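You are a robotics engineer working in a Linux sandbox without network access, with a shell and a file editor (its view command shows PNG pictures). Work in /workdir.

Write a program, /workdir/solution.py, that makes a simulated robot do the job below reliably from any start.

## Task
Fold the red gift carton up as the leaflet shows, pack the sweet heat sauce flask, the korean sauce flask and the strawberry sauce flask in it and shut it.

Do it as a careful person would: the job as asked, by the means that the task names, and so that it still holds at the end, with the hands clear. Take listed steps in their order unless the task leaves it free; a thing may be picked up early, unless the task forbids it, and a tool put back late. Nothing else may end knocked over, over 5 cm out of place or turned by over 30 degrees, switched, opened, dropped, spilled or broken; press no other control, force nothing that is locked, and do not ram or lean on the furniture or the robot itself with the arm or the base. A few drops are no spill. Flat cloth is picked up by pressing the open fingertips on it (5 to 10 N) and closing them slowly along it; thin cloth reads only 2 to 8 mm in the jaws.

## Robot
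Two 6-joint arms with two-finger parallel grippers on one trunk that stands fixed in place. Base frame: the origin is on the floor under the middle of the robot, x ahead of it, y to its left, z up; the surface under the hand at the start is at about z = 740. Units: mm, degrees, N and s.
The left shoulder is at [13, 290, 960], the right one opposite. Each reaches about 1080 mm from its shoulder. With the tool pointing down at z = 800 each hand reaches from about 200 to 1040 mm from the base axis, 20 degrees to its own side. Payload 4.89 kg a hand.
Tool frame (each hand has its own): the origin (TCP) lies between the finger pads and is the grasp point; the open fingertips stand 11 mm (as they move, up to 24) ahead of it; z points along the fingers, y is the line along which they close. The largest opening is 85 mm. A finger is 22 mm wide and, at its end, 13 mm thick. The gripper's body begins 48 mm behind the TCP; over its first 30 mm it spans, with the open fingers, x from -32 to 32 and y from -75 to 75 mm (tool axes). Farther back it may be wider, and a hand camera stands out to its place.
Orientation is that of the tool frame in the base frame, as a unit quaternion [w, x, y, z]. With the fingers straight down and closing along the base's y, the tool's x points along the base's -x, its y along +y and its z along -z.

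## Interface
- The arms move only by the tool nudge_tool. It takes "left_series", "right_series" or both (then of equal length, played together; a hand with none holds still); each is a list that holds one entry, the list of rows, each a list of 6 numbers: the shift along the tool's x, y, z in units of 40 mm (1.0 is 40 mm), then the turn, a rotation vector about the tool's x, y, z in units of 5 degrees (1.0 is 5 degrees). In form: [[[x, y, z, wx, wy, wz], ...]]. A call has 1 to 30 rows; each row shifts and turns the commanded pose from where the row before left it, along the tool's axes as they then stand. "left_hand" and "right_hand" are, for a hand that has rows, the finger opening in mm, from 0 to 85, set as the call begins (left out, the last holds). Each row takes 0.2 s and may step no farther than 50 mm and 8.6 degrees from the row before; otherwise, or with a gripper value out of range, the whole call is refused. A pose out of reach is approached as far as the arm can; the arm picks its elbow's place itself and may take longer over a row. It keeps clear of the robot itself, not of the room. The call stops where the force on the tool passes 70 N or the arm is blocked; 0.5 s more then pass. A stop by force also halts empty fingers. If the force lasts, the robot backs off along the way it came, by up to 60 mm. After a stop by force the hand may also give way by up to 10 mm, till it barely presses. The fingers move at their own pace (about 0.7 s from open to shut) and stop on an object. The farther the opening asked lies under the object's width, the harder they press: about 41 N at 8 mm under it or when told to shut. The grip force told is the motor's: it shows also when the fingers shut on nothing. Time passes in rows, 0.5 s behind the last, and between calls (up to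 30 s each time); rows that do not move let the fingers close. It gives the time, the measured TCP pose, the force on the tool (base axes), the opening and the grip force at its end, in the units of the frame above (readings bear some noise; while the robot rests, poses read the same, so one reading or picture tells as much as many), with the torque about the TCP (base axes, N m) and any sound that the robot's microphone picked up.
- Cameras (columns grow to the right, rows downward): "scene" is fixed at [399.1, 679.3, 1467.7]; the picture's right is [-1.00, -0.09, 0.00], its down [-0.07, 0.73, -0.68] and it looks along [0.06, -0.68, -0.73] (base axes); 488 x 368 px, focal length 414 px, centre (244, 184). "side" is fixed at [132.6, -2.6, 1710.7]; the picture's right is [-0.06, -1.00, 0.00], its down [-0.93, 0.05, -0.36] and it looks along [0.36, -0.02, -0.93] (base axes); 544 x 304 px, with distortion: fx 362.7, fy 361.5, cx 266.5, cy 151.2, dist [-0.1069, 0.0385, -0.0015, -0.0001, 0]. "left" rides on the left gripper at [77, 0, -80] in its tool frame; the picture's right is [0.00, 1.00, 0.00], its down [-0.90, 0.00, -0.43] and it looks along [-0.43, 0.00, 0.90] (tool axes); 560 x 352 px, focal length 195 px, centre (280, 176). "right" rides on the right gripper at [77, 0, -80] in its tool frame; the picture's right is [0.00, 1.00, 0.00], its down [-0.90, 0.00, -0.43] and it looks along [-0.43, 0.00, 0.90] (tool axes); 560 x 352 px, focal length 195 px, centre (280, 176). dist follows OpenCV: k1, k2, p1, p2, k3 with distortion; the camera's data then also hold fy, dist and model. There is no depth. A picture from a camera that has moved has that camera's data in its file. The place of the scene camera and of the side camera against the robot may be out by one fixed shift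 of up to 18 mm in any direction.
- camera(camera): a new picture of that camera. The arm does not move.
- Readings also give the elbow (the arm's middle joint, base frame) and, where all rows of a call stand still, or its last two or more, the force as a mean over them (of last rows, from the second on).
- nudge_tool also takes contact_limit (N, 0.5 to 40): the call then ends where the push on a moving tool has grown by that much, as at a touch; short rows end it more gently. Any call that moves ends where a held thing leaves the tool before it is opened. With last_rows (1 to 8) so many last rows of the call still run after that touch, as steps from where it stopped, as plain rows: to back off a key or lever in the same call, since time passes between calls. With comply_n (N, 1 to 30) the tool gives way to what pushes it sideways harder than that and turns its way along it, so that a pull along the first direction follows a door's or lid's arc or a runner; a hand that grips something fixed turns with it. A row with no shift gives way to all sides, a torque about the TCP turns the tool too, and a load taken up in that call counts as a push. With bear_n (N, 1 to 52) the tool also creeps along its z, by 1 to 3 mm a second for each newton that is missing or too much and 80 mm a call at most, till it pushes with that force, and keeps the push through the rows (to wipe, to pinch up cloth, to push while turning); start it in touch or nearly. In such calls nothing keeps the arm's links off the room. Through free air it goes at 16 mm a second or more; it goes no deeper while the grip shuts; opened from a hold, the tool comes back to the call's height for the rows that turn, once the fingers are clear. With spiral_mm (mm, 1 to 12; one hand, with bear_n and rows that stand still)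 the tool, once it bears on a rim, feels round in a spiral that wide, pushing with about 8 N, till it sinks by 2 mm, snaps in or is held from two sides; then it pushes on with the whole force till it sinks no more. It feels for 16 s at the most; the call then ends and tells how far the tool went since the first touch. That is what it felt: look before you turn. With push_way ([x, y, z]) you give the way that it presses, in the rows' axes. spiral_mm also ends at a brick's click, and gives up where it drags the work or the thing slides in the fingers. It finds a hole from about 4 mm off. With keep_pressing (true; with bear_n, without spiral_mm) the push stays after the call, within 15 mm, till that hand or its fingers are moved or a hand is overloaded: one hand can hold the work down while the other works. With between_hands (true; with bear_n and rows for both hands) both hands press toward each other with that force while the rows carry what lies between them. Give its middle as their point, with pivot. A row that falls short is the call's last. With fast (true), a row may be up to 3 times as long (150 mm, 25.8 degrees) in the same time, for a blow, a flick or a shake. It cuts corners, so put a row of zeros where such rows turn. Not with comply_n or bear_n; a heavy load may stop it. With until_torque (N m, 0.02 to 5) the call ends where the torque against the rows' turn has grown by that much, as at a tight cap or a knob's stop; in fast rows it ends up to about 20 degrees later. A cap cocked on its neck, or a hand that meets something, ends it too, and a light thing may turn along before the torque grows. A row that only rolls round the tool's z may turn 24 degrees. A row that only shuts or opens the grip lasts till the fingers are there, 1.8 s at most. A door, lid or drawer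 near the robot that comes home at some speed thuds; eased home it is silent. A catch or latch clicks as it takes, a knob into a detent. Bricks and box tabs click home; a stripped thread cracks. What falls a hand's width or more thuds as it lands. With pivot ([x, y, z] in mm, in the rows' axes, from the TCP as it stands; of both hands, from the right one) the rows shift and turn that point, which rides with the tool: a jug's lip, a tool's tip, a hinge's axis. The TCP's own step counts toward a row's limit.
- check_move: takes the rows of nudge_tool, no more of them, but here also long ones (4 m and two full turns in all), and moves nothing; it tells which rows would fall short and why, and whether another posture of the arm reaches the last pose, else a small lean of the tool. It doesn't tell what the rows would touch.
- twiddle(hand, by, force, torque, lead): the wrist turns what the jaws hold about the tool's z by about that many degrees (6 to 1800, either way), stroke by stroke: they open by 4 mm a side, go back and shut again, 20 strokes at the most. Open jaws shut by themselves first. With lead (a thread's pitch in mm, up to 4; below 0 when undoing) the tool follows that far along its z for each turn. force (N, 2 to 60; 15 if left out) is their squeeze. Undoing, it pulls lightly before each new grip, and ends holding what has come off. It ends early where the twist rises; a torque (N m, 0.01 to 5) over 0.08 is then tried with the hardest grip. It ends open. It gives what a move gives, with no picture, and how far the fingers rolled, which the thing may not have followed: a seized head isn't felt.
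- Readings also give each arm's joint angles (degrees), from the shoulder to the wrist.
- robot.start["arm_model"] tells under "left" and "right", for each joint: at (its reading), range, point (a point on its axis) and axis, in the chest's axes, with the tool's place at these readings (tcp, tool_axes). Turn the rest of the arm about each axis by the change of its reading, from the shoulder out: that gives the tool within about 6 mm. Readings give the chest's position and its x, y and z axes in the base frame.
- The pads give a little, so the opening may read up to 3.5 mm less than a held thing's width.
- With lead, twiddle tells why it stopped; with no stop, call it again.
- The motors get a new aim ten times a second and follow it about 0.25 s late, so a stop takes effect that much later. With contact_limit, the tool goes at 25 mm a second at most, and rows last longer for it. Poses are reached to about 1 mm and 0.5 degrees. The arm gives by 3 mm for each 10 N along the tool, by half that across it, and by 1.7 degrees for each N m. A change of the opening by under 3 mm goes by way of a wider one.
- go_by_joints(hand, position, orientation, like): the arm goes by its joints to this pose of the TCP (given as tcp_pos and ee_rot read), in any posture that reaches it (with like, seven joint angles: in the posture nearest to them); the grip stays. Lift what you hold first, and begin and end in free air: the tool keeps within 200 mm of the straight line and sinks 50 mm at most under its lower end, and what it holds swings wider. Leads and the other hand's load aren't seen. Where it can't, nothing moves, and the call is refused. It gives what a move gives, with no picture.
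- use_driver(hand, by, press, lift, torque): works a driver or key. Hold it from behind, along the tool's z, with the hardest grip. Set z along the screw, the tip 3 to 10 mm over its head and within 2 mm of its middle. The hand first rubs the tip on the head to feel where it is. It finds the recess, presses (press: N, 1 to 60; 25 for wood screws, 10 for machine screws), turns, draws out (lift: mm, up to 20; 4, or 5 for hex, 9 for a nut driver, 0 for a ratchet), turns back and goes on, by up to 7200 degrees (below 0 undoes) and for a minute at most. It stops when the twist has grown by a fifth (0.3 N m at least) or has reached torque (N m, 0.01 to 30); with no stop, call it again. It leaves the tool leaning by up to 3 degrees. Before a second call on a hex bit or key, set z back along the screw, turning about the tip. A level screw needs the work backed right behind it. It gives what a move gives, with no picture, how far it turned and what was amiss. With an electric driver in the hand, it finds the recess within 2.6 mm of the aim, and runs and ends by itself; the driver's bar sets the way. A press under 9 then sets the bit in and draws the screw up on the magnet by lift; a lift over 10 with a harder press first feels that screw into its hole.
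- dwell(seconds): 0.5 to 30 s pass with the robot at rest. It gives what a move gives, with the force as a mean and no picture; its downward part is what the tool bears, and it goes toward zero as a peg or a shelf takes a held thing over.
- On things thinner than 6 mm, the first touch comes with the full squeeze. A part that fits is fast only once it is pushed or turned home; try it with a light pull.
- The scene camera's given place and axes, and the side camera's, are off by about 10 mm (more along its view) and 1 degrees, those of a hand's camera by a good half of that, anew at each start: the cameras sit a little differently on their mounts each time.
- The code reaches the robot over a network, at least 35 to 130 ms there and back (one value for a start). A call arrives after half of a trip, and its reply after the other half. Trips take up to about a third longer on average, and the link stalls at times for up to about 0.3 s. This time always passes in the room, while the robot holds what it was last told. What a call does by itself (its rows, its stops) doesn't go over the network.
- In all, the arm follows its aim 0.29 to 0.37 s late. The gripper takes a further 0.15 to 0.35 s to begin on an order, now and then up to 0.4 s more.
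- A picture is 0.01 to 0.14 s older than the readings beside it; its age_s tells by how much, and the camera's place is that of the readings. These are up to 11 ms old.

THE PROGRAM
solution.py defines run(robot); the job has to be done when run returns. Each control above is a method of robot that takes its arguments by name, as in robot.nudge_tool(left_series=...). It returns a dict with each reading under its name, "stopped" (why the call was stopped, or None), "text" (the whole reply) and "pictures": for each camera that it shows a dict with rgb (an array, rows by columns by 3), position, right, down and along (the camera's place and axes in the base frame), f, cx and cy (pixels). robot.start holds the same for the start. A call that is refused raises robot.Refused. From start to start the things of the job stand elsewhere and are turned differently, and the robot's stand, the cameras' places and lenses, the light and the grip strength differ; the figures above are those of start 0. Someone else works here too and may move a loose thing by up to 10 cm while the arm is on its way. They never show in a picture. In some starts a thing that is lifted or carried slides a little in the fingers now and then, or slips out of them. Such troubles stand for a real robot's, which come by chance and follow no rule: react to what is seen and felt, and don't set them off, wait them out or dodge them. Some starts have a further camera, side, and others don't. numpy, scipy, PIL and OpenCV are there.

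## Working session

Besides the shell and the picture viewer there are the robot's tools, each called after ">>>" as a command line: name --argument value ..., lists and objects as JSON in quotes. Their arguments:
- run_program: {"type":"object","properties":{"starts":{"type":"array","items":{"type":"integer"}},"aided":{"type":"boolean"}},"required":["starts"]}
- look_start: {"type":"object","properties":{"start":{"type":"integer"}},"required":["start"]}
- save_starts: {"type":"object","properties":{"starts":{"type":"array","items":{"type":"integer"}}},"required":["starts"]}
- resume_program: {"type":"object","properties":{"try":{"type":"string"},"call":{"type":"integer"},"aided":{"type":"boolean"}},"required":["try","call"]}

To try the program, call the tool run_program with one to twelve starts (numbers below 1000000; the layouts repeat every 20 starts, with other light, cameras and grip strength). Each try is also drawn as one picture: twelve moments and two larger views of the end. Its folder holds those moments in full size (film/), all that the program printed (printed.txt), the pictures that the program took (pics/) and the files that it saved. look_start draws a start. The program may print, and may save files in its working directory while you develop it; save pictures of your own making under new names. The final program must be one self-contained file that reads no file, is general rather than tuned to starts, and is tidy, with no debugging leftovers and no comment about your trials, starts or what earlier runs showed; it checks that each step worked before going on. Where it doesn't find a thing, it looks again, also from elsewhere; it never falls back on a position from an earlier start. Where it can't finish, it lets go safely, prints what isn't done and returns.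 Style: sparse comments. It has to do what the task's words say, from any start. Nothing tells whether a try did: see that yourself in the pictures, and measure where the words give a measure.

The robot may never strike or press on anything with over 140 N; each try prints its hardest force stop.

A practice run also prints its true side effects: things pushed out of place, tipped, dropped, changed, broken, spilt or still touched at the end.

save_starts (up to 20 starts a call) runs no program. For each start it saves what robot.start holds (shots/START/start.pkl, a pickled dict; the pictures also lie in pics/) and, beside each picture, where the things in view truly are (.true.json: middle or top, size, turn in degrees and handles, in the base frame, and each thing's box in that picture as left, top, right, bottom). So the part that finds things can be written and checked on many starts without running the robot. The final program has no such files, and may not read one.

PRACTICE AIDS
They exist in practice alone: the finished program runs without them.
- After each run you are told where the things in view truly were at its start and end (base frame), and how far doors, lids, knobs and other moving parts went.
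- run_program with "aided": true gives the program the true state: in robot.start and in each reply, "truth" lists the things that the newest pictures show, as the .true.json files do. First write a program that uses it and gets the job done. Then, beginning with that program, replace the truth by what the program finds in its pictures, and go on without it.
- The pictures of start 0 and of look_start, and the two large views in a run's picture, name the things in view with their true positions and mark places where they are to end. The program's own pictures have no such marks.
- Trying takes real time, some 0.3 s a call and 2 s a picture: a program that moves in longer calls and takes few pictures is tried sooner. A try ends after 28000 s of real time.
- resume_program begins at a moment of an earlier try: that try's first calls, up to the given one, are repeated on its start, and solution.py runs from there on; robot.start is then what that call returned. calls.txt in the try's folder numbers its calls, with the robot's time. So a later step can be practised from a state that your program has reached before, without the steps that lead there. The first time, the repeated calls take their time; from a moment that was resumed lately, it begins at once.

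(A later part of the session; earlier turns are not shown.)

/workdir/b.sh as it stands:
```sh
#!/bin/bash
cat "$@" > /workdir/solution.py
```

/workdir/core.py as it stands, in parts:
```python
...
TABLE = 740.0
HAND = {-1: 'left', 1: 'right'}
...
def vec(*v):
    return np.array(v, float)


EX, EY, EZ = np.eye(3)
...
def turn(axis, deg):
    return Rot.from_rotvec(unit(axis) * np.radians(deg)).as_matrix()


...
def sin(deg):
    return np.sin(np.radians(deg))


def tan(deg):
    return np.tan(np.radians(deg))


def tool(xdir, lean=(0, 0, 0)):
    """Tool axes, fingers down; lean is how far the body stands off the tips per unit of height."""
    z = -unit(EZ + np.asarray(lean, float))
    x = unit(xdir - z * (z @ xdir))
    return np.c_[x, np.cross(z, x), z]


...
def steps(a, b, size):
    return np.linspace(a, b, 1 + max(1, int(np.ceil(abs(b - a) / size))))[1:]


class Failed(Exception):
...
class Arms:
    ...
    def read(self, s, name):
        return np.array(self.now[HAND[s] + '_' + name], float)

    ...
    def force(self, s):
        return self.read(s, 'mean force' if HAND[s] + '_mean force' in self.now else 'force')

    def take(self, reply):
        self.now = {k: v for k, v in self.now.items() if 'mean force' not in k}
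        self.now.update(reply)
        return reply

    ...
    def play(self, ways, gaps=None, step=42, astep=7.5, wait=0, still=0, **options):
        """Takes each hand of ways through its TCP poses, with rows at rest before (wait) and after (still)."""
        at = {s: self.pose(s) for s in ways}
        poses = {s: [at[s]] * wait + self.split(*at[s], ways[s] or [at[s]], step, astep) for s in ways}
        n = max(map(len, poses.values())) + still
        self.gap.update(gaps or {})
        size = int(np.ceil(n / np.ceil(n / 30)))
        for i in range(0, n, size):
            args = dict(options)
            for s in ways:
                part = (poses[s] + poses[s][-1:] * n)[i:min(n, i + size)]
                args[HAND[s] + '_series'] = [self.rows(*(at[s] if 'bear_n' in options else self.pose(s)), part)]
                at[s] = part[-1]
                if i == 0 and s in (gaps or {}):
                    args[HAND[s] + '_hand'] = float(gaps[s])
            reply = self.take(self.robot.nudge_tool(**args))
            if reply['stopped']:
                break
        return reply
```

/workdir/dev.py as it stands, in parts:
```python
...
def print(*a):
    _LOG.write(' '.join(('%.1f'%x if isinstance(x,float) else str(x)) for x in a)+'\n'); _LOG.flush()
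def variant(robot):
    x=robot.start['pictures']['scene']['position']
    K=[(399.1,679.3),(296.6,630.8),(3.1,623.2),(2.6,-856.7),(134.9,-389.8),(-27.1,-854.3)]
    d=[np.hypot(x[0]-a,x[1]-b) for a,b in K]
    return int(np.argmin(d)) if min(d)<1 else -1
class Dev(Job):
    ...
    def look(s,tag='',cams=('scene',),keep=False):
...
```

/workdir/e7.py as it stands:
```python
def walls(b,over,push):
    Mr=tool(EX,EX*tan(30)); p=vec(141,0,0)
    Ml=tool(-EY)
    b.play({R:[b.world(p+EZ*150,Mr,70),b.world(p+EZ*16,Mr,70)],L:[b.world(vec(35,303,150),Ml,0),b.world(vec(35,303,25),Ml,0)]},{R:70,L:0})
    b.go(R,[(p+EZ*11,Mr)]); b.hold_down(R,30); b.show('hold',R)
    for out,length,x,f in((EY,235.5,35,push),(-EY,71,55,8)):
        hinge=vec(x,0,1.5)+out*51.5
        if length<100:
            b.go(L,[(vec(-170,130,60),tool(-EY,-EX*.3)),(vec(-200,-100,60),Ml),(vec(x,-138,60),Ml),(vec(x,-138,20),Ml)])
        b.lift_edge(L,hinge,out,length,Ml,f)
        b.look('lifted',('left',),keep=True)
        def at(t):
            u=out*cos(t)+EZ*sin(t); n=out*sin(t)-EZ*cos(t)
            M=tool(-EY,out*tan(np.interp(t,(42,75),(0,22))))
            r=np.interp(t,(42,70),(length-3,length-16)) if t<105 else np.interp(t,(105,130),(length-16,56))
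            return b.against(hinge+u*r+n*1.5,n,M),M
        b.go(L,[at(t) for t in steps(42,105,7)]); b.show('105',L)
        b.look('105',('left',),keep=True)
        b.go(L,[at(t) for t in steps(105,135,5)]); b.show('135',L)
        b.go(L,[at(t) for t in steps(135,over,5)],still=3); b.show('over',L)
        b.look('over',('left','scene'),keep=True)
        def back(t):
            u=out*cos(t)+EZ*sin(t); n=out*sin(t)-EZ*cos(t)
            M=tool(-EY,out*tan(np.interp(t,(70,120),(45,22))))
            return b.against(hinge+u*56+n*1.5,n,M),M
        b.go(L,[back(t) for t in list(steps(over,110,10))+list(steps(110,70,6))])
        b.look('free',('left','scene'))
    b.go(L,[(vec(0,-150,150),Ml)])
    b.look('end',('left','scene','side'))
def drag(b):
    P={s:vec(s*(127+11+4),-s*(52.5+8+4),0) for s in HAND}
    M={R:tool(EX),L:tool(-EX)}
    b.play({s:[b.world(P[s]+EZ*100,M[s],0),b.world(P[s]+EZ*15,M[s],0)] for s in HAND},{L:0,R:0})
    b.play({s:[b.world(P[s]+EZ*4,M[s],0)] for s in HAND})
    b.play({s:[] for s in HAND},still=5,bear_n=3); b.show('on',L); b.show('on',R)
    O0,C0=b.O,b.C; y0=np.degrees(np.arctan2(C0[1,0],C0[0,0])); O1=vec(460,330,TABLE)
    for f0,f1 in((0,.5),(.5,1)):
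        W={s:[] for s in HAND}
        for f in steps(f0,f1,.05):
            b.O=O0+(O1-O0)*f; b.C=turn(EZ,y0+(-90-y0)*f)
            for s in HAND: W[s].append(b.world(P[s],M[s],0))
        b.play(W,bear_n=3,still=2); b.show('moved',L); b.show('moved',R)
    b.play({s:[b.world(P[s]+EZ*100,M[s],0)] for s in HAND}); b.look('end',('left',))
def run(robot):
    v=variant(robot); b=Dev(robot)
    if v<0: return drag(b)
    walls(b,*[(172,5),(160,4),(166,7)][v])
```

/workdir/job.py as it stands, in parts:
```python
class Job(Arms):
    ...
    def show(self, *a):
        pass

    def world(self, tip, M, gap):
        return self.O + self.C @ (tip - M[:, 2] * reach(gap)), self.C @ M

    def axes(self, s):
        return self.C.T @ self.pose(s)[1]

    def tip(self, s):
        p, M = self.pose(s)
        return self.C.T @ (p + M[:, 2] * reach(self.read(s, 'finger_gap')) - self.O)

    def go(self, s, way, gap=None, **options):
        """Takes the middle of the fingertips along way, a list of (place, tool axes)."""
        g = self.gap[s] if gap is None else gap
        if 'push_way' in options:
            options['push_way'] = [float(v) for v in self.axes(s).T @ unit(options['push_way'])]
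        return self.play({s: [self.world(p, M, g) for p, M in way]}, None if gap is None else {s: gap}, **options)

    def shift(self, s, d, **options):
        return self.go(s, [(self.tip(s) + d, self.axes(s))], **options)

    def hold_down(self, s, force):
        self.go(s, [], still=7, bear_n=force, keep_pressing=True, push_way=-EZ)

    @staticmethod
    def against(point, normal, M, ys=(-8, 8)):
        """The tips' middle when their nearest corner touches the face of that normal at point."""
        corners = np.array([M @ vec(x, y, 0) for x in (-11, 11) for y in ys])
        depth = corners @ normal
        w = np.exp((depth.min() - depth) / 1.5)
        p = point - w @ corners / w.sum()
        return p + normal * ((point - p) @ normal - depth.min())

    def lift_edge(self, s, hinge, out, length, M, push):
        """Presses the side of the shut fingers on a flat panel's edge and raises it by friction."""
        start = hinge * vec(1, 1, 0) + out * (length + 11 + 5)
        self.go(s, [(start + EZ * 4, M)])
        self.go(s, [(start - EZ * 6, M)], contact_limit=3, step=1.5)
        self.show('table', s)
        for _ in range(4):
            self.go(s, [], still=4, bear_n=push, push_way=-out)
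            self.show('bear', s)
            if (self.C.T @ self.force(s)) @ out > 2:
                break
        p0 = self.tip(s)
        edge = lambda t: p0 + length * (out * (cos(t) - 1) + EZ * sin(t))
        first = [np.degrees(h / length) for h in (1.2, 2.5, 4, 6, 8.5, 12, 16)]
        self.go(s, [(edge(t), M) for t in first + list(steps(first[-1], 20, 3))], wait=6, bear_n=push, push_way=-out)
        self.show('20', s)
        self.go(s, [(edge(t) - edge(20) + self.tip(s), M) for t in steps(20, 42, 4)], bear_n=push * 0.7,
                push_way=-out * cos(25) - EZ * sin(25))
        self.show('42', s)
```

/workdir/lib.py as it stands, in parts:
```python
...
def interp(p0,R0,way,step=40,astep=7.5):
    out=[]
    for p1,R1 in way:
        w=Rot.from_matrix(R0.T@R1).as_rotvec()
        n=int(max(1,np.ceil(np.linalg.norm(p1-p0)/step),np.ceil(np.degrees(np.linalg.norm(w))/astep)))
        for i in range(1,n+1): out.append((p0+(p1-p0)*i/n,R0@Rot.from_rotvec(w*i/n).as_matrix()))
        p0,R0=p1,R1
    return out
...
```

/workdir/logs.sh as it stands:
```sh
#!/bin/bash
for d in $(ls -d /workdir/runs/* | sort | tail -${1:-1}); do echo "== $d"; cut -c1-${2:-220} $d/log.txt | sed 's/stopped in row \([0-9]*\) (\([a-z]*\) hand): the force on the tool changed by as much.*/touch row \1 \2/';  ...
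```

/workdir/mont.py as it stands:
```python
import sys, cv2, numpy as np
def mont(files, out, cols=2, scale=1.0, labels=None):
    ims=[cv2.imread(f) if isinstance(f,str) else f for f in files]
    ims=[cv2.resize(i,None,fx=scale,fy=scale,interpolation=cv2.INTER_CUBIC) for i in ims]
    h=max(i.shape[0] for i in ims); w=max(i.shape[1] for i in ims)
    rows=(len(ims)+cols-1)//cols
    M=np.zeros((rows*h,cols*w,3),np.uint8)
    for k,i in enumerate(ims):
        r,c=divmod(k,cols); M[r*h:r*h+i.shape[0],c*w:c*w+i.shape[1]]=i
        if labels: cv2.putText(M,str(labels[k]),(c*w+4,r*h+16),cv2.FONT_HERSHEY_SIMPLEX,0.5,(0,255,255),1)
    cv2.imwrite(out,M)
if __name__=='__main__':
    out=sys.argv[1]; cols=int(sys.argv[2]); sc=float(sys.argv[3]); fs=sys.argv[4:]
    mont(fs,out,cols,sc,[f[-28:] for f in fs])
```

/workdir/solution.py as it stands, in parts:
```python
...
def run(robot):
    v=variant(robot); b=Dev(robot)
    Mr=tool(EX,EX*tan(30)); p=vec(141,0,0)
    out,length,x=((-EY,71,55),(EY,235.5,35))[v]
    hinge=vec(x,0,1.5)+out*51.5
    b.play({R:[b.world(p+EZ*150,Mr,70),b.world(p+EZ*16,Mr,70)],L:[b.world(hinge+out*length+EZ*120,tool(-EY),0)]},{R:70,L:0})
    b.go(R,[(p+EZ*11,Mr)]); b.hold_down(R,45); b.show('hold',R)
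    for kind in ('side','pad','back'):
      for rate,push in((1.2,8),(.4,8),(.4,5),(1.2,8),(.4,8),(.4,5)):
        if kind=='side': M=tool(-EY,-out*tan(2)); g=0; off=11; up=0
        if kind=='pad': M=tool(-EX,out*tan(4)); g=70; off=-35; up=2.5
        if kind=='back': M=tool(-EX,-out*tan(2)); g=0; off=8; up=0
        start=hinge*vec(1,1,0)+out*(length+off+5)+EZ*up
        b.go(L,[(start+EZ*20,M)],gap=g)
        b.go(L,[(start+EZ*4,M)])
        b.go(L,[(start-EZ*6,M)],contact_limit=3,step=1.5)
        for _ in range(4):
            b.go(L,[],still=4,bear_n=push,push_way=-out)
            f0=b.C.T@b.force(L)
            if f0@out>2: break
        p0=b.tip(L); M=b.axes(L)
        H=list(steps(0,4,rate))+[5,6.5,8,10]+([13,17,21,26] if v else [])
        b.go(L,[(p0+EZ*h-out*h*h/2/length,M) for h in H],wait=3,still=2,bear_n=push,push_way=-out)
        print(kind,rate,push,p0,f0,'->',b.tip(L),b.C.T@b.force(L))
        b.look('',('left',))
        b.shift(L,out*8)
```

```bash
cd /workdir; for s in 0 20; do tail -n +3 runs/013_start$s/log.txt | grep -v -E "STOP|TXT" | paste - - | cut -c1-200; grep -E "STOP|TXT" runs/013_start$s/log.txt | cut -c1-100 | sort | uniq -c; done
```

```text
side 1.2 8 [  54.8 -132.6    0.1] [-0.9 -6.5  1. ] -> [  54.5 -131.3    9.2] [-1.6 -7.1 -1. ]	ANG  19.0 [474.0, 132.0, 742.0] -78.0 0 fw=7 rwt=2
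side 0.4 8 [  54.6 -132.7    0.2] [-0.1 -4.4  1.3] -> [  54.2 -131.5    8.9] [ 0.  -8.5 -0.8]	ANG  30.1 [475.0, 132.0, 742.0] -78.0 0 fw=7 rwt=2
side 0.4 5 [  56.8 -133.1    0.2] [-0.4 -4.8  2. ] -> [  56.5 -132.3    9.2] [ 0.4 -4.1 -1.3]	ANG  43.2 [475.0, 132.0, 742.0] -78.0 0 fw=7 rwt=2
side 1.2 8 [  53.5 -132.9    0.3] [ 0.2 -3.   0.8] -> [  53.5 -132.     8.8] [ 0.6 -6.9 -0.9]	ANG  53.1 [476.0, 132.0, 742.0] -78.0 0 fw=7 rwt=2
side 0.4 8 [  55.2 -133.8    0.2] [-0.2 -4.9  1.8] -> [  55.4 -132.8    9.2] [ 0.4 -7.3 -0.9]	ANG  65.3 [476.0, 133.0, 742.0] -78.0 0 fw=7 rwt=2
side 0.4 5 [  54.9 -133.4    0.3] [ 0.1 -4.1  0.5] -> [  54.7 -133.     9.1] [ 0.2 -4.1 -1. ]	ANG  78.2 [476.0, 133.0, 742.0] -78.0 0 fw=7 rwt=2
pad 1.2 8 [ 55.3 -86.    2.8] [ 1.4 -4.2  0. ] -> [ 55.3 -84.8  12.9] [ 0.7 -6.9 -0.7]	ANG  90.8 [477.0, 133.0, 742.0] -78.0 0 fw=8 rwt=2
pad 0.4 8 [ 54.8 -86.5   2.9] [-0.  -4.   0.7] -> [ 55.  -79.7  13.6] [-0.1 -0.1  0.2]	ANG  101.8 [477.0, 133.0, 742.0] -78.0 0 rwt=2
pad 0.4 5 [ 54.5 -86.4   2.9] [ 0.3 -4.8 -0.1] -> [ 54.  -85.6  12.6] [ 0.5 -4.6 -1. ]	ANG  114.8 [477.0, 133.0, 742.0] -78.0 0 fw=8 rwt=2
pad 1.2 8 [ 55.9 -86.2   2.9] [ 0.7 -3.9  0.9] -> [ 55.8 -84.9  12.9] [ 0.9 -6.5 -0.7]	ANG  124.8 [477.0, 133.0, 742.0] -78.0 0 fw=8 rwt=2
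pad 0.4 8 [ 56.4 -85.7   2.6] [-0.3 -3.9  1.3] -> [ 56.2 -84.7  12.5] [ 0.5 -7.2 -0.4]	ANG  136.0 [478.0, 133.0, 742.0] -78.0 0 fw=8 rwt=2
pad 0.4 5 [ 55.  -86.9   2.7] [-0.  -4.4 -0.2] -> [ 54.9 -85.9  12.3] [ 0.8 -4.3 -0.7]	ANG  148.8 [478.0, 133.0, 742.0] -78.0 0 fw=7 rwt=2
back 1.2 8 [  56.6 -130.     2.3] [-0.6 -2.5  3.9] -> [  56.3 -111.3    9.9] [ 0.   0.  -0.1]	ANG  159.6 [478.0, 133.0, 742.0] -78.0 0 rwt=2
back 0.4 8 [  54.8 -129.5    2.6] [-0.2 -2.8  4.5] -> [  54.6 -104.    10.1] [0.2 0.2 0. ]	ANG  170.6 [478.0, 133.0, 742.0] -78.0 0 rwt=2
back 0.4 5 [  54.7 -131.4    2. ] [-0.5 -2.   3.6] -> [  54.3 -115.5   10.1] [ 0.1  0.2 -0.1]	ANG  182.4 [478.0, 133.0, 742.0] -78.0 0 rwt=2
back 1.2 8 [  55.  -129.3    2.3] [-0.4 -3.   5. ] -> [  54.6 -108.9   10.4] [0.  0.1 0. ]	ANG  192.3 [477.0, 133.0, 742.0] -78.0 0 rwt=2
back 0.4 8 [  55.6 -130.3    1.9] [-0.4 -2.3  3.9] -> [  55.2 -103.4   10.1] [-0.1  0.1 -0.4]	ANG  203.4 [477.0, 133.0, 742.0] -78.0 0 rwt=2
back 0.4 5 [  56.3 -129.5    2.3] [-1.  -3.5  5.8] -> [  55.9 -114.3   10.3] [-0.3  0.3  0.3]	ANG  216.6 [477.0, 133.0, 742.0] -78.0 0 rwt=2
side 1.2 8 [ 34.2 297.6   0.2] [0.3 3.6 0.8] -> [ 33.9 295.5  26.5] [-1.8  6.5  0.5]	ANG  19.8 [471.0, 132.0, 742.0] -77.0 0 bw=2 l=4 rwt=2
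side 0.4 8 [ 35.2 298.2   0.3] [0.1 5.4 0.7] -> [ 34.9 296.4  26.5] [-1.3  5.9  0.5]	ANG  31.6 [471.0, 132.0, 742.0] -77.0 0 bw=3 l=4 rwt=2
side 0.4 5 [ 35.4 298.4   0.2] [0.2 2.4 0.7] -> [ 35.1 296.5  26.1] [ 0.   3.2 -0.1]	ANG  43.5 [471.0, 132.0, 742.0] -76.0 0 bw=3 l=3 rwt=2
side 1.2 8 [ 34.1 297.4   0.3] [0.2 4.7 0.8] -> [ 33.9 295.6  26.8] [-1.8  6.6  0.5]	ANG  54.0 [470.0, 132.0, 742.0] -76.0 0 bw=3 l=4 rwt=2
side 0.4 8 [ 34.8 298.2   0.4] [-0.2  5.5  0.5] -> [ 34.6 296.   26.8] [-1.5  6.7  0.5]	ANG  65.9 [470.0, 132.0, 742.0] -76.0 0 bw=3 l=4 rwt=2
side 0.4 5 [ 34.7 298.4   0.3] [-1.1  4.6  1.1] -> [ 34.7 296.8  26. ] [0.  3.9 0.4]	ANG  79.6 [470.0, 132.0, 742.0] -76.0 0 bw=3 l=4 rwt=2
pad 1.2 8 [ 34.2 250.9   4.2] [-0.8  3.8  0.4] -> [ 34.  248.8  31.5] [-1.6  6.   0.6]	ANG  92.5 [471.0, 132.0, 742.0] -76.0 0 bw=2 l=5 rwt=2 tf=2
pad 0.4 8 [ 34.3 249.7   4.5] [0.3 3.7 0.5] -> [ 33.9 247.6  30.6] [-1.6  5.9  0.5]	ANG  104.4 [470.0, 131.0, 742.0] -76.0 0 bw=3 l=4 rwt=2 tf=1
pad 0.4 5 [ 34.7 251.2   3.6] [ 0.4  4.5 -0.4] -> [ 34.1 249.3  29.9] [-1.2  3.6 -0.1]	ANG  118.1 [470.0, 131.0, 742.0] -76.0 0 bw=4 l=4 rwt=2
pad 1.2 8 [ 34.7 250.6   3.4] [0.  4.4 0.2] -> [ 34.7 248.6  30.2] [-1.2  6.4  0.5]	ANG  129.0 [470.0, 131.0, 742.0] -76.0 0 bw=3 l=4 rwt=2 tf=2
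pad 0.4 8 [ 35.1 250.3   4. ] [0.  5.  0.1] -> [ 34.9 248.6  30.9] [-1.5  6.   0.4]	ANG  140.9 [470.0, 131.0, 742.0] -76.0 0 bw=3 l=4 rwt=2 tf=1
pad 0.4 5 [ 35.7 250.9   2.5] [0.5 4.3 0.1] -> [ 35.7 249.6  30. ] [-1.9  3.3  0. ]	ANG  154.6 [470.0, 131.0, 742.0] -76.0 0 bw=3 l=4 rwt=2
back 1.2 8 [ 36.2 294.7   2.5] [-0.1  2.5  3.4] -> [ 36.3 263.9  25.9] [-0.2 -0.2  0.2]	ANG  165.3 [470.0, 131.0, 742.0] -76.0 0 rwt=2
back 0.4 8 [ 35.3 291.2   2.7] [0.1 2.5 4. ] -> [ 34.8 253.8  26.2] [-0.  -0.3 -0.1]	ANG  178.6 [471.0, 131.0, 742.0] -76.0 0 rwt=2
back 0.4 5 [ 35.7 294.8   2.4] [0.1 2.6 4.4] -> [ 35.2 271.3  25.9] [ 0.2  0.  -0.1]	ANG  192.0 [471.0, 131.0, 742.0] -76.0 0 rwt=2
back 1.2 8 [ 33.2 290.3   2.4] [-0.2  2.5  4.6] -> [ 33.5 261.1  26.3] [-0.1 -0.3 -0.3]	ANG  204.3 [471.0, 131.0, 742.0] -76.0 0 rwt=2
back 0.4 8 [ 34.4 294.5   2.1] [0.1 2.2 4. ] -> [ 35.1 256.1  26. ] [-0.  -0.5 -0.1]	ANG  216.2 [471.0, 131.0, 742.0] -76.0 0 rwt=2
back 0.4 5 [ 35.4 295.2   2.3] [-0.2  2.5  4.6] -> [ 35.2 271.3  26.3] [-0.4 -0.2  0.1]	ANG  229.6 [471.0, 131.0, 742.0] -76.0 0 rwt=2
```

```bash
cd /workdir
python3 - <<'E'
s=open('core.py').read()
s=s.replace('''            if reply['stopped']:
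                break
''','''            if 'out of reach' in reply['text']:
                raise Failed('a hand cannot reach its place')
            if reply['stopped']:
                break
''')
open('core.py','w').write(s)
s=open('job.py').read()
s=s.replace('ys=(-8, 8)','ys=(-12, 12)')
a=s.index("    def lift_edge")
s=s[:a]+'''    def lift_edge(self, s, hinge, out, length, xdir, push, easy):
        """Presses the side of the shut fingers on a flat panel's edge and raises it by friction, to 32 degrees."""
        M = tool(xdir, -out * tan(2))
        start = hinge * vec(1, 1, 0) + out * (length + 11 + 6)
        for _ in range(4):
            self.go(s, [(start + EZ * 4, M)])
            self.go(s, [(start - EZ * 6, M)], contact_limit=3, step=1.5)
            for _ in range(4):
                self.go(s, [], still=4, bear_n=push, push_way=-out)
                if self.felt(s) @ out > 2:
                    break
            p0, M0 = self.tip(s), self.axes(s)
            edge = lambda h: p0 + EZ * h - out * (length - np.sqrt(length ** 2 - h ** 2))
            rise = [0.8, 1.6, 2.4, 3.2, 4, 5, 6.5, 8, 10] + [h for h in (13, 17, 21) if h < length / 8]
            self.go(s, [(edge(h), M0) for h in rise], wait=3, still=2, bear_n=push, push_way=-out)
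            self.show('rise', s)
            if self.felt(s) @ out > 0.4 * push:
                off = self.tip(s) - edge(rise[-1])
                t0 = np.degrees(np.arcsin(rise[-1] / length))
                self.go(s, [(edge(length * sin(t)) + off, M0) for t in steps(t0, 32, 2.2)], wait=2, still=2,
                        bear_n=easy, push_way=-out)
                self.show('32', s)
                if self.felt(s) @ out > 0.4 * easy:
                    return
            self.go(s, [(self.tip(s) + EZ * 10, M), (start + out * 5 + EZ * (self.tip(s)[2] + 10), M), (start + EZ * 15, M)])
        raise Failed('an edge does not come up')
'''
s=s.replace('''    def go(self''','''    def felt(self, s):
        return self.C.T @ self.force(s)

    def go(self''')
open('job.py','w').write(s)
s=open('e7.py').read()
s=s.replace("hold_down(R,30)","hold_down(R,45)")
s=s.replace("((EY,235.5,35,push),(-EY,71,55,8))","((EY,235.5,35,push),(-EY,71,55,6))")
s=s.replace("b.lift_edge(L,hinge,out,length,Ml,f)","b.lift_edge(L,hinge,out,length,-EY,6 if length>100 else 8,f)")
s=s.replace("np.interp(t,(42,75),(0,22))","np.interp(t,(32,65),(0,22))").replace("np.interp(t,(42,70),(length-3,length-16))","np.interp(t,(32,60),(length-3,length-16))").replace("steps(42,105,7)","steps(32,105,7)")
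s=s.replace("[(172,5),(160,4),(166,7)]","[(172,2.5),(160,2),(166,3)]")
s=s.replace("M={R:tool(EX),L:tool(-EX)}","M={R:tool(-EY),L:tool(-EX)}")
s=s.replace("P={s:vec(s*(127+11+4),-s*(52.5+8+4),0) for s in HAND}","P={s:vec(s*(127+12+4),-s*(52.5+12+4),0) for s in HAND}")
s=s.replace("def run(robot):\n    v=variant(robot); b=Dev(robot)\n    if v<0: return drag(b)\n    walls(b,","def run(robot):\n  v=variant(robot); b=Dev(robot)\n  try:\n    if v<0: return drag(b)\n    walls(b,")
s+="  except Failed as e: print('FAILED',e)\n"
open('e7.py','w').write(s)
E
./b.sh core.py job.py dev.py e7.py; tail -8 solution.py
```

```text
        b.play(W,bear_n=3,still=2); b.show('moved',L); b.show('moved',R)
    b.play({s:[b.world(P[s]+EZ*100,M[s],0)] for s in HAND}); b.look('end',('left',))
def run(robot):
  v=variant(robot); b=Dev(robot)
  try:
    if v<0: return drag(b)
    walls(b,*[(172,2.5),(160,2),(166,3)][v])
  except Failed as e: print('FAILED',e)
```

>>> run_program --starts '[0,20,13]' --aided true

```text
start 0: the program ran to its end; ended at 72 s after 30 calls; force stops 0; side effects: gift box right side is still touched; picture: runs/014_start0/film.png
truly, at the start (base frame, mm): red gift carton middle [472.0, 132.0, 741.0], turned -77.0 degrees; sweet heat sauce flask middle [569.0, -274.0, 752.0], turned 79.0 degrees; red gift carton inside top [476.0, 133.0, 743.0], turned -77.0 degrees; korean sauce flask middle [490.0, -254.0, 752.0], turned 72.0 degrees; strawberry sauce flask middle [410.0, -234.0, 752.0], turned 78.0 degrees; gift carton leaflet middle [803.0, -158.0, 873.0], turned -85.0 degrees; red gift carton right back ear middle [578.0, 52.0, 741.0], turned to 0.0 degrees (shut 90.0, open 0.0); red gift carton back wall middle [557.0,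 152.0, 741.0], turned to -0.0 degrees (shut 90.0, open 0.0); red gift carton right outer wall middle [499.0, 16.0, 741.0], turned to 0.0 degrees (shut 90.0, open 0.0); red gift carton right lid wing middle [661.0, 76.0, 741.0], turned to 0.0 degrees (shut 90.0, open 0.0); red gift carton lid middle [640.0, 171.0, 741.0], turned to -0.0 degrees (shut 90.0, open 0.0); cream flask tray middle [489.0, -257.0, 747.0], turned 76.0 degrees; red gift carton right wall top middle [507.0, -21.0, 741.0], turned to -0.0 degrees (shut 90.0, open 0.0); red gift carton left back ear middle [532.0, 252.0, 741.0], turned to 0.0 degrees (shut 90.0, open 0.0); red gift carton right inner wall middle [516.0, -58.0, 741.0], turned to -0.0 degrees (shut 90.0, open 0.0); red gift carton right front ear middle [412.0, 13.0, 741.0], turned to -0.0 degrees (shut 90.0, open 0.0)
truly, at the end (base frame, mm): red gift carton middle [471.0, 132.0, 742.0], turned -77.0 degrees; sweet heat sauce flask middle [569.0, -274.0, 752.0], turned 79.0 degrees; red gift carton inside top [475.0, 133.0, 743.0], turned -77.0 degrees; korean sauce flask middle [490.0, -254.0, 752.0], turned 72.0 degrees; strawberry sauce flask middle [410.0, -234.0, 752.0], turned 78.0 degrees; red gift carton right wall top middle [508.0, -22.0, 741.0], turned to 2.2 degrees (shut 90.0, open 0.0); red gift carton right outer wall middle [499.0, 16.0, 741.0], turned to -0.2 degrees (shut 90.0, open 0.0); red gift carton right inner wall middle [516.0, -59.0, 743.0], turned to -0.0 degrees (shut 90.0, open 0.0); red gift carton tuck flap middle [718.0, 190.0, 743.0], turned to 0.9 degrees (shut 90.0, open 0.0); red gift carton right back ear middle [578.0, 52.0, 742.0], turned to -0.0 degrees (shut 90.0, open 0.0); red gift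 carton right front ear middle [412.0, 12.0, 742.0], turned to 0.0 degrees (shut 90.0, open 0.0); red gift carton lid middle [639.0, 172.0, 742.0], turned to 0.5 degrees (shut 90.0, open 0.0); red gift carton right lid wing middle [661.0, 76.0, 742.0], turned to 0.1 degrees (shut 90.0, open 0.0); red gift carton back wall middle [556.0, 152.0, 742.0], turned to -0.1 degrees (shut 90.0, open 0.0); red gift carton front wall middle [387.0, 112.0, 742.0], turned to 0.0 degrees (shut 90.0, open 0.0); red gift carton left lid wing middle [616.0, 267.0, 742.0], turned to 0.1 degrees (shut 90.0, open 0.0)
truly, parts that move: red gift carton right back ear turns from 90 (shut) to 0 (open) degrees: 0 at the start, 0 to 0 on the way, -0 at the end; red gift carton back wall turns from 90 (shut) to 0 (open) degrees: -0 at the start, -0.1 to 2.9 on the way, -0.1 at the end; red gift carton right outer wall turns from 90 (shut) to 0 (open) degrees: 0 at the start, -0.2 to 0 on the way, -0.2 at the end; red gift carton right lid wing turns from 90 (shut) to 0 (open) degrees: 0 at the start, 0 to 0.1 on the way, 0.1 at the end; red gift carton lid turns from 90 (shut) to 0 (open) degrees: -0 at the start, -0.1 to 3.6 on the way, 0.5 at the end; red gift carton right wall top turns from 90 (shut) to 0 (open) degrees: -0 at the start, -0 to 2.2 on the way, 2.2 at the end; red gift carton left back ear turns from 90 (shut) to 0 (open) degrees: 0 at the start, 0 to 0 on the way, 0 at the end; red gift carton right inner wall turns from 90 (shut) to 0 (open) degrees: -0 at the start, -0 to -0 on the way, -0 at the end

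start 20: the program ran to its end; ended at 82 s after 32 calls; force stops 0; side effects: gift box right side is still touched; picture: runs/014_start20/film.png
truly, at the start (base frame, mm): red gift carton middle [472.0, 133.0, 741.0], turned -77.0 degrees; sweet heat sauce flask middle [569.0, -274.0, 752.0], turned 79.0 degrees; red gift carton inside top [475.0, 133.0, 743.0], turned -77.0 degrees; korean sauce flask middle [490.0, -254.0, 752.0], turned 72.0 degrees; strawberry sauce flask middle [410.0, -233.0, 752.0], turned 78.0 degrees; gift carton leaflet middle [803.0, -158.0, 873.0], turned -85.0 degrees; red gift carton lid middle [640.0, 172.0, 741.0], turned to -0.0 degrees (shut 90.0, open 0.0); red gift carton right lid wing middle [661.0, 76.0, 741.0], turned to 0.0 degrees (shut 90.0, open 0.0); red gift carton back wall middle [556.0, 152.0, 741.0], turned to -0.0 degrees (shut 90.0, open 0.0); red gift carton tuck flap middle [719.0, 190.0, 741.0], turned to -0.0 degrees (shut 90.0, open 0.0); red gift carton right back ear middle [578.0, 52.0, 741.0], turned to 0.0 degrees (shut 90.0, open 0.0); red gift carton left lid wing middle [617.0, 267.0, 741.0], turned to 0.0 degrees (shut 90.0, open 0.0); red gift carton left back ear middle [532.0, 252.0, 741.0], turned to 0.0 degrees (shut 90.0, open 0.0); cream flask tray middle [489.0, -256.0, 747.0], turned 76.0 degrees; red gift carton right outer wall middle [499.0, 17.0, 741.0], turned to 0.0 degrees (shut 90.0, open 0.0); red gift carton right wall top middle [507.0, -21.0, 741.0], turned to -0.0 degrees (shut 90.0, open 0.0)
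truly, at the end (base frame, mm): red gift carton middle [472.0, 132.0, 742.0], turned -77.0 degrees; sweet heat sauce flask middle [569.0, -274.0, 752.0], turned 79.0 degrees; red gift carton inside top [476.0, 133.0, 743.0], turned -77.0 degrees; korean sauce flask middle [490.0, -254.0, 752.0], turned 72.0 degrees; strawberry sauce flask middle [410.0, -233.0, 752.0], turned 78.0 degrees; red gift carton right wall top middle [508.0, -22.0, 741.0], turned to 2.3 degrees (shut 90.0, open 0.0); red gift carton right outer wall middle [499.0, 16.0, 741.0], turned to -0.2 degrees (shut 90.0, open 0.0); red gift carton right inner wall middle [517.0, -58.0, 743.0], turned to -0.0 degrees (shut 90.0, open 0.0); red gift carton tuck flap middle [719.0, 191.0, 742.0], turned to 1.0 degrees (shut 90.0, open 0.0); red gift carton right back ear middle [579.0, 52.0, 742.0], turned to 0.0 degrees (shut 90.0, open 0.0); red gift carton right front ear middle [412.0, 12.0, 742.0], turned to 0.0 degrees (shut 90.0, open 0.0); red gift carton lid middle [640.0, 172.0, 742.0], turned to -0.2 degrees (shut 90.0, open 0.0); red gift carton right lid wing middle [661.0, 76.0, 742.0], turned to 1.0 degrees (shut 90.0, open 0.0); red gift carton back wall middle [557.0, 152.0, 742.0], turned to 0.1 degrees (shut 90.0, open 0.0); red gift carton front wall middle [387.0, 112.0, 742.0], turned to 0.1 degrees (shut 90.0, open 0.0); red gift carton left lid wing middle [616.0, 267.0, 742.0], turned to 1.0 degrees (shut 90.0, open 0.0)
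truly, parts that move: red gift carton lid turns from 90 (shut) to 0 (open) degrees: -0 at the start, -0.2 to 3.6 on the way, -0.2 at the end; red gift carton right lid wing turns from 90 (shut) to 0 (open) degrees: 0 at the start, 0 to 1.1 on the way, 1 at the end; red gift carton back wall turns from 90 (shut) to 0 (open) degrees: -0 at the start, -0.1 to 3 on the way, 0.1 at the end; red gift carton tuck flap turns from 90 (shut) to 0 (open) degrees: -0 at the start, -0 to 1 on the way, 1 at the end; red gift carton right back ear turns from 90 (shut) to 0 (open) degrees: 0 at the start, 0 to 0 on the way, 0 at the end; red gift carton left lid wing turns from 90 (shut) to 0 (open) degrees: 0 at the start, 0 to 1.1 on the way, 1 at the end; red gift carton left back ear turns from 90 (shut) to 0 (open) degrees: 0 at the start, 0 to 0 on the way, 0 at the end; red gift carton right outer wall turns from 90 (shut) to 0 (open) degrees: 0 at the start, -0.2 to 0 on the way, -0.2 at the end

start 13: the program ran to its end; ended at 10 s after 8 calls; force stops 3, the hardest at 87 N; side effects: none; picture: runs/014_start13/film.png
truly, at the start (base frame, mm): red gift carton middle [514.0, 301.0, 741.0], turned 8.0 degrees; sweet heat sauce flask middle [552.0, -7.0, 752.0], turned 78.0 degrees; red gift carton inside top [514.0, 305.0, 743.0], turned 8.0 degrees; korean sauce flask middle [473.0, 14.0, 752.0], turned 71.0 degrees; strawberry sauce flask middle [393.0, 36.0, 752.0], turned 77.0 degrees; red gift carton right lid wing middle [588.0, 484.0, 741.0], turned to 0.0 degrees (shut 90.0, open 0.0); red gift carton lid middle [491.0, 472.0, 741.0], turned to -0.0 degrees (shut 90.0, open 0.0); red gift carton tuck flap middle [480.0, 553.0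, 741.0], turned to -0.0 degrees (shut 90.0, open 0.0); red gift carton right back ear middle [604.0, 399.0, 741.0], turned to 0.0 degrees (shut 90.0, open 0.0); red gift carton back wall middle [502.0, 387.0, 741.0], turned to -0.0 degrees (shut 90.0, open 0.0); red gift carton left lid wing middle [394.0, 458.0, 741.0], turned to 0.0 degrees (shut 90.0, open 0.0); gift carton leaflet middle [752.0, -62.0, 873.0], turned -95.0 degrees; red gift carton left back ear middle [401.0, 372.0, 741.0], turned to 0.0 degrees (shut 90.0, open 0.0); red gift carton right outer wall middle [632.0, 317.0, 741.0], turned to 0.0 degrees (shut 90.0, open 0.0); red gift carton right wall top middle [671.0, 322.0, 741.0], turned to -0.0 degrees (shut 90.0, open 0.0); cream flask tray middle [472.0, 12.0, 747.0], turned 75.0 degrees
truly, at the end (base frame, mm): red gift carton middle [512.0, 299.0, 742.0], turned 6.0 degrees; sweet heat sauce flask middle [552.0, -7.0, 752.0], turned 78.0 degrees; red gift carton inside top [512.0, 303.0, 743.0], turned 6.0 degrees; korean sauce flask middle [473.0, 14.0, 752.0], turned 71.0 degrees; strawberry sauce flask middle [393.0, 36.0, 752.0], turned 77.0 degrees; red gift carton left back ear middle [402.0, 374.0, 742.0], turned to 0.0 degrees (shut 90.0, open 0.0); red gift carton right front ear middle [623.0, 224.0, 742.0], turned to 0.3 degrees (shut 90.0, open 0.0); red gift carton right wall top middle [669.0, 314.0, 742.0], turned to 1.2 degrees (shut 90.0, open 0.0); red gift carton right outer wall middle [631.0, 310.0, 742.0], turned to -0.0 degrees (shut 90.0, open 0.0); red gift carton left wall top middle [355.0, 283.0, 742.0], turned to 0.0 degrees (shut 90.0, open 0.0); red gift carton left outer wall middle [394.0, 287.0, 742.0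], turned to 0.0 degrees (shut 90.0, open 0.0); red gift carton right inner wall middle [707.0, 318.0, 742.0], turned to 0.0 degrees (shut 90.0, open 0.0); red gift carton left inner wall middle [317.0, 279.0, 742.0], turned to -0.0 degrees (shut 90.0, open 0.0); red gift carton left lid wing middle [398.0, 460.0, 742.0], turned to 0.0 degrees (shut 90.0, open 0.0); red gift carton back wall middle [504.0, 385.0, 742.0], turned to -0.1 degrees (shut 90.0, open 0.0); red gift carton front wall middle [521.0, 212.0, 742.0], turned to 0.1 degrees (shut 90.0, open 0.0)
truly, parts that move: red gift carton right lid wing turns from 90 (shut) to 0 (open) degrees: 0 at the start, 0 to 0 on the way, 0 at the end; red gift carton lid turns from 90 (shut) to 0 (open) degrees: -0 at the start, -0 to -0 on the way, -0 at the end; red gift carton tuck flap turns from 90 (shut) to 0 (open) degrees: -0 at the start, -0 to -0 on the way, -0 at the end; red gift carton right back ear turns from 90 (shut) to 0 (open) degrees: 0 at the start, 0 to 0 on the way, 0 at the end; red gift carton back wall turns from 90 (shut) to 0 (open) degrees: -0 at the start, -0.1 to -0 on the way, -0.1 at the end; red gift carton left lid wing turns from 90 (shut) to 0 (open) degrees: 0 at the start, 0 to 0 on the way, 0 at the end; red gift carton left back ear turns from 90 (shut) to 0 (open) degrees: 0 at the start, 0 to 0 on the way, 0 at the end; red gift carton right outer wall turns from 90 (shut) to 0 (open) degrees: 0 at the start, 0 to 0 on the way, -0 at the end
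```

```bash
cd /workdir; ./logs.sh 3 150
```

```text
== /workdir/runs/014_start0
ANG start 0.0 [472.0, 132.0, 741.0] -77.0 0 
hold r tip [139.8   0.6   7.1] F [-2.  -3.2 33. ] gap 73.5 8.1
rise l tip [ 34.6 296.7  21. ] F [-1.1  5.3  0.3] gap 0.2 17.9
32 l tip [ 34.3 255.1 124.7] F [-0.2 -0.  -0.1] gap 0.2 22.1
rise l tip [ 35.4 296.5  21.3] F [-0.9  5.   0.1] gap 0.2 34.5
32 l tip [ 36.1 255.6 124.7] F [-0.  -0.1  0.1] gap 0.2 38.7
rise l tip [ 35.3 296.4  21.1] F [-1.2  4.7  0.1] gap 0.2 49.3
32 l tip [ 35.7 256.1 125.2] F [-0.1 -0.2  0. ] gap 0.2 53.5
rise l tip [ 34.8 296.   21.2] F [-1.   4.4  0.2] gap 0.2 65.8
32 l tip [ 34.7 255.9 124.7] F [-0.2 -0.2  0.2] gap 0.2 69.9
FAILED an edge does not come up
== /workdir/runs/014_start13
ANG start 0.0 [514.0, 301.0, 741.0] 8.0 0 
on l tip [-144.2   68.7   -0.3] F [0.1 0.2 0.9] gap 0.0 7.0
on r tip [142.8 -67.9  -0.4] F [-0.3 -0.3  2. ] gap 0.0 7.0
   STOP stopped in row 3 (left hand): the force on the tool passed its limit at 70 N (the readings are from after the stop); the commanded pose is now
moved l tip [-119.4  -45.5   14.2] F [10.  12.8 16.3] gap 0.0 8.1
moved r tip [180.1  61.5   0.7] F [ 6.7  2.8 -0.8] gap 0.0 8.1
   STOP stopped in row 1 (left hand): the force on the tool passed its limit at 87 N (the readings are from after the stop); the commanded pose is now
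moved l tip [-28.5 -97.4   7.8] F [-0.5  4.6  9.7] gap 0.0 8.8
moved r tip [ 82.9 201.3  -0.1] F [-7.5  1.1  1.9] gap 0.0 8.8
   STOP stopped in row 1 (left hand): the force on the tool passed its limit at 70 N (the readings are from after the stop); the commanded pose is now
ANG end 9.4 [512.0, 299.0, 742.0] 6.0 0 
== /workdir/runs/014_start20
ANG start 0.0 [472.0, 133.0, 741.0] -77.0 0 
hold r tip [140.5   1.    7.2] F [-2.3 -4.  35.5] gap 75.1 8.7
rise l tip [ 35.1 296.6  21.1] F [-1.5  5.4  0.2] gap 0.0 23.6
32 l tip [ 35.8 257.7 124.8] F [-0.   0.   0.1] gap 0.0 28.6
rise l tip [ 34.3 296.5  21.2] F [-1.9  4.6  0.2] gap 0.0 43.0
32 l tip [ 34.7 257.4 125.2] F [ 0.  -0.1  0.2] gap 0.0 47.2
rise l tip [ 34.3 296.4  21.7] F [-1.9  5.4  0.2] gap 0.0 59.5
32 l tip [ 34.5 258.3 125.4] F [-0.  -0.4  0.1] gap 0.0 63.7
rise l tip [ 36.1 296.7  21.4] F [-1.8  5.6  0. ] gap 0.0 76.0
32 l tip [ 36.9 257.5 125.2] F [-0.  -0.2  0.1] gap 0.0 80.2
FAILED an edge does not come up
```

```bash
cd /workdir; cat runs/014_start13/calls.txt; cat runs/014_start13/printed.txt | cut -c1-400 | head; ls runs/014_start13/film; python3 mont.py v/a.png 2 1 $(ls runs/014_start13/film/* | tail -5 | head -3) runs/014_start13/pics/*9_left.png
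```

```text
1 0.1 s camera
2 4.2 s nudge_tool
3 5.2 s nudge_tool
4 7.0 s nudge_tool
5 8.1 s nudge_tool
6 8.8 s nudge_tool
7 9.4 s nudge_tool
8 9.5 s camera
00_0s.png
01_0s.png
02_0s.png
03_0s.png
04_0s.png
05_0s.png
06_5s.png
07_5s.png
08_5s.png
09_5s.png
10_10s.png
11_10s.png
```

View /workdir/runs/014_start13/film.png

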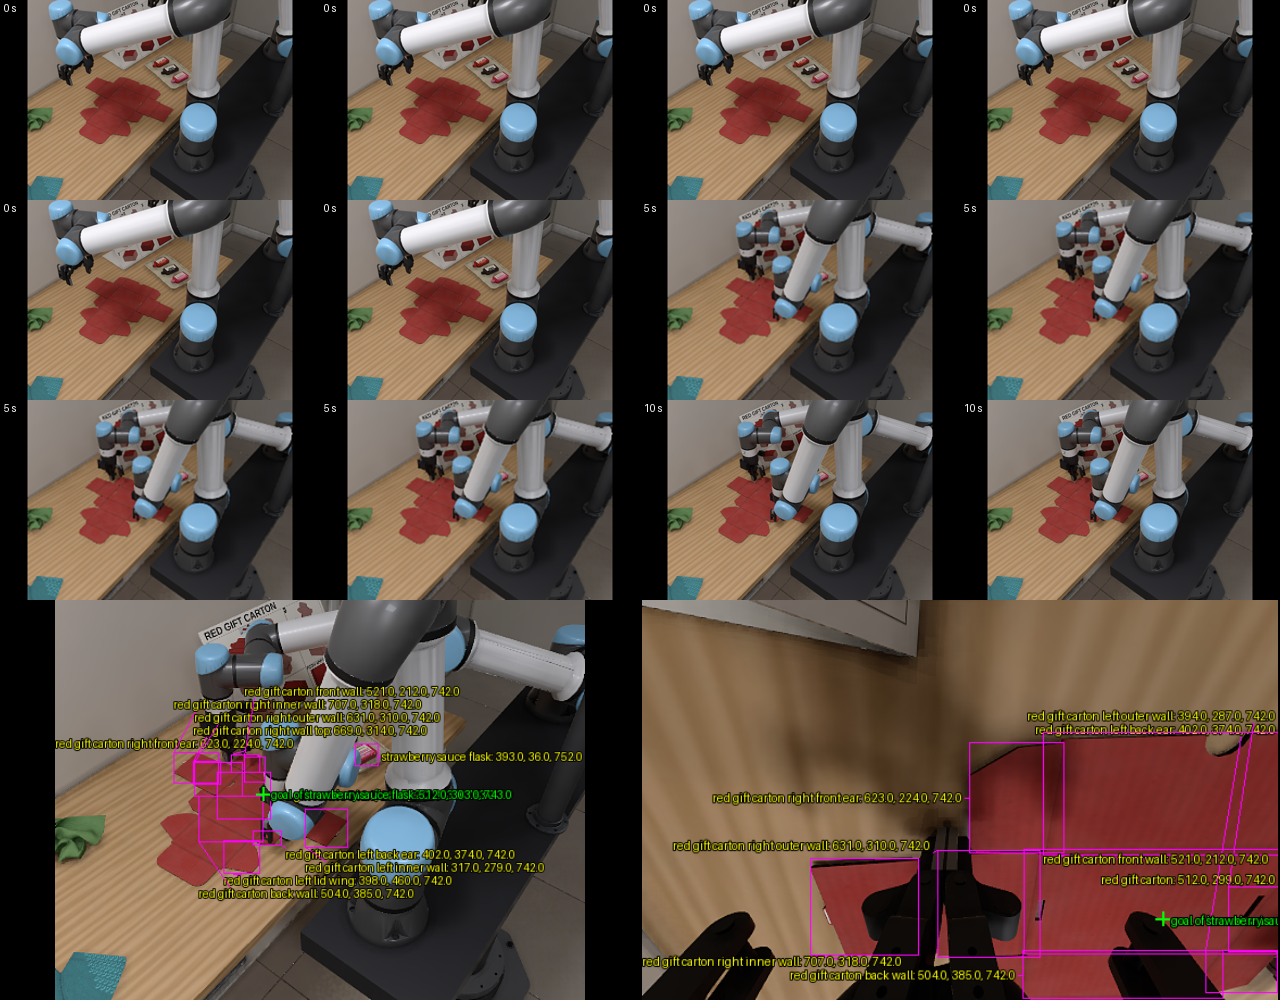

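```bash
cd /workdir; grep -v STOP runs/004_start0/log.txt | head -18 | cut -c1-150
cat > e9.py <<'E'

def lifts(b):
    Mr=tool(EX,EX*tan(30)); p=vec(141,0,0)
    out,length,x=EY,235.5,35
    hinge=vec(x,0,1.5)+out*51.5
    b.play({R:[b.world(p+EZ*150,Mr,70),b.world(p+EZ*16,Mr,70)],L:[b.world(hinge+out*length+EZ*120,tool(-EY),0)]},{R:70,L:0})
    b.go(R,[(p+EZ*11,Mr)]); b.hold_down(R,45); b.show('hold',R)
    for kind in ('two6','keep6','keep3','one4','one4flat','fast6')*2:
        M=tool(-EY,-out*tan(0 if 'flat' in kind else 2)); push=4 if 'one' in kind else 6
        start=hinge*vec(1,1,0)+out*(length+11+5)
        b.go(L,[(start+EZ*20,M)])
        b.go(L,[(start+EZ*4,M)])
        b.go(L,[(start-EZ*6,M)],contact_limit=3,step=1.5)
        for _ in range(4):
            b.go(L,[],still=4,bear_n=push,push_way=-out)
            f0=b.felt(L)
            if f0@out>2: break
        p0=b.tip(L); M=b.axes(L)
        E=lambda h:p0+EZ*h-out*h*h/2/length
        H=[0.8,1.6,2.4,3.2,4,5,6.5,8,10,13,17,21]; H2=[25,30,35,40,45]
        k=dict(push_way=-out,still=2)
        if 'keep' in kind or 'fast' in kind: k['keep_pressing']=True
        b.go(L,[(E(h),M) for h in H+(H2 if 'one' in kind else [])],wait=3,bear_n=push,**k)
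        print(kind,b.tip(L),b.felt(L),end='')if 0 else None
        s='%s %s %s'%(kind,b.tip(L),b.felt(L))
        if 'one' not in kind:
            b.take(b.robot.dwell(seconds=0.5)); s+=' dwell %s %s'%(b.tip(L),b.felt(L))
            off=b.tip(L)-E(21)
            if 'fast' in kind: H2=[30,39,48]
            b.go(L,[(E(h)+off,M) for h in H2],wait=2,bear_n=3 if kind=='keep3' else 6,**k)
            s+=' -> %s %s'%(b.tip(L),b.felt(L))
        print(s); b.look('',('left',))
        b.shift(L,out*15)
def noise(b):
    M=tool(-EY); b.go(L,[(vec(0,0,100),M)],gap=0); rng=np.random.default_rng(0)
    for n,d in((1,0),(1,1),(1,3),(1,10),(5,10),(1,30),(6,30),(3,100),(20,100)):
        e=[]
        for i in range(4):
            D=vec(d*(-1)**i,0,0); p=b.tip(L)
            b.go(L,[(p+D*(k+1)/n,M) for k in range(n)]); e.append(b.tip(L)-p-D)
        print(n,d,*e)
def drag(b):
    P={s:vec(s*(127+12+4),-s*(52.5+12+4),0) for s in HAND}
    M={R:tool(-EY),L:tool(-EX)}
    b.play({s:[b.world(P[s]+EZ*100,M[s],0),b.world(P[s]+EZ*15,M[s],0)] for s in HAND},{L:0,R:0})
    b.play({s:[b.world(P[s]+EZ*4,M[s],0)] for s in HAND})
    O0,C0=b.O,b.C; y0=np.degrees(np.arctan2(C0[1,0],C0[0,0])); O1=vec(460,330,TABLE)
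    for f1 in steps(0,1,.1):
        b.play({s:[b.world(P[s]+EZ*1,M[s],0)] for s in HAND})
        W={s:[] for s in HAND}
        for f in steps(f1-.1,f1,.0201):
            b.O=O0+(O1-O0)*f; b.C=turn(EZ,y0+(-90-y0)*f)
            for s in HAND: W[s].append(b.world(P[s]+EZ*1,M[s],0))
        r=b.play(W); print(b.tip(L),b.felt(L),b.tip(R),b.felt(R))
        if r['stopped']: return
    b.play({s:[b.world(P[s]+EZ*100,M[s],0)] for s in HAND}); b.look('end',('left',))
    noise(b)
def run(robot):
  v=variant(robot); b=Dev(robot)
  try:
    drag(b) if v<0 else lifts(b)
  except Failed as e: print('FAILED',e)
E
./b.sh core.py job.py dev.py e9.py
```

```text
over l cmd [-43.   28.3  38.6] meas [-41.9  28.8  39.8] rerr [-0.   0.3 -0.3] F [ 0.2  0.6 -0.3] 3.8
over r cmd [  50.  -140.7   44.2] meas [  51.1 -140.1   45. ] rerr [-0.   0.1 -0. ] F [-0.1 -0.3 -0.2] 3.8
bear l cmd [-42.   28.   27.7] meas [-42.   28.   27.7] rerr [0. 0. 0.] F [-0.2 -2.2 10.2] 6.3
fine r cmd [  50.  -140.7   34.2] meas [  49.3 -142.3   33.1] rerr [-0.   0.1 -0. ] F [ 0.   0.1 -0.4] 7.3
(0, 0, -1) r cmd [  50.  -140.7   33.2] meas [  49.2 -141.6   32.4] rerr [ 0.1  0.  -0. ] F [ 0.   0.1 -0.1] 8.3
(0, 0, -1) r cmd [  50.  -140.7   32.2] meas [  49.6 -141.8   31.6] rerr [ 0.1  0.  -0. ] F [-0.1 -0.2  0.7] 9.3
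(0, 1, 0) r cmd [  50.  -139.7   32.2] meas [  49.  -140.4   31.6] rerr [ 0.1  0.  -0. ] F [-0.2  0.   0.5] 10.2
(1, 0, 0) r cmd [  51.  -139.7   32.2] meas [  50.2 -139.6   31.7] rerr [ 0.1  0.  -0. ] F [-0.1  0.1  0.9] 11.2
(0, 0, 1) r cmd [  51.  -139.7   33.2] meas [  49.9 -140.8   32.9] rerr [ 0.1  0.  -0. ] F [-0.5  0.4 -0.5] 12.2
(0, 0, -4) r cmd [  51.  -139.7   29.2] meas [  49.9 -141.1   29.2] rerr [ 0.1  0.  -0. ] F [-0.  -1.  -0.5] 13.2
touch r cmd [  49.9 -140.6   24.4] meas [  49.9 -140.6   24.4] rerr [0. 0. 0.] F [-0.6 -0.2 -0.6] 15.0
zero r cmd [  49.9 -140.6   24.4] meas [  50.  -140.7   24.5] rerr [ 0.1  0.  -0. ] F [-0.1 -0.1  0.3] 16.4
in r cmd [  49.9 -135.6   24.4] meas [  49.  -135.9   24.8] rerr [ 0.1  0.  -0. ] F [-0.   0.1  0.1] 17.8
in r cmd [  49.9 -134.6   24.4] meas [  49.1 -135.1   24.7] rerr [ 0.1  0.  -0. ] F [-0.3  0.2  0.2] 19.2
in r cmd [  49.9 -133.6   24.4] meas [  49.4 -134.1   24.5] rerr [0. 0. 0.] F [-0.2 -0.   0.1] 20.6
in r cmd [  49.9 -132.6   24.4] meas [  49.6 -133.2   24.4] rerr [ 0.1  0.  -0. ] F [-0.   0.2  0.1] 22.0
in r cmd [  49.9 -131.6   24.4] meas [  49.7 -132.4   24.6] rerr [ 0.1  0.  -0. ] F [ 0.3 -0.2 -0. ] 23.3
in r cmd [  49.9 -130.6   24.4] meas [  49.8 -132.1   24.3] rerr [ 0.1  0.1 -0. ] F [ 0.  -2.2  1.4] 24.7
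```

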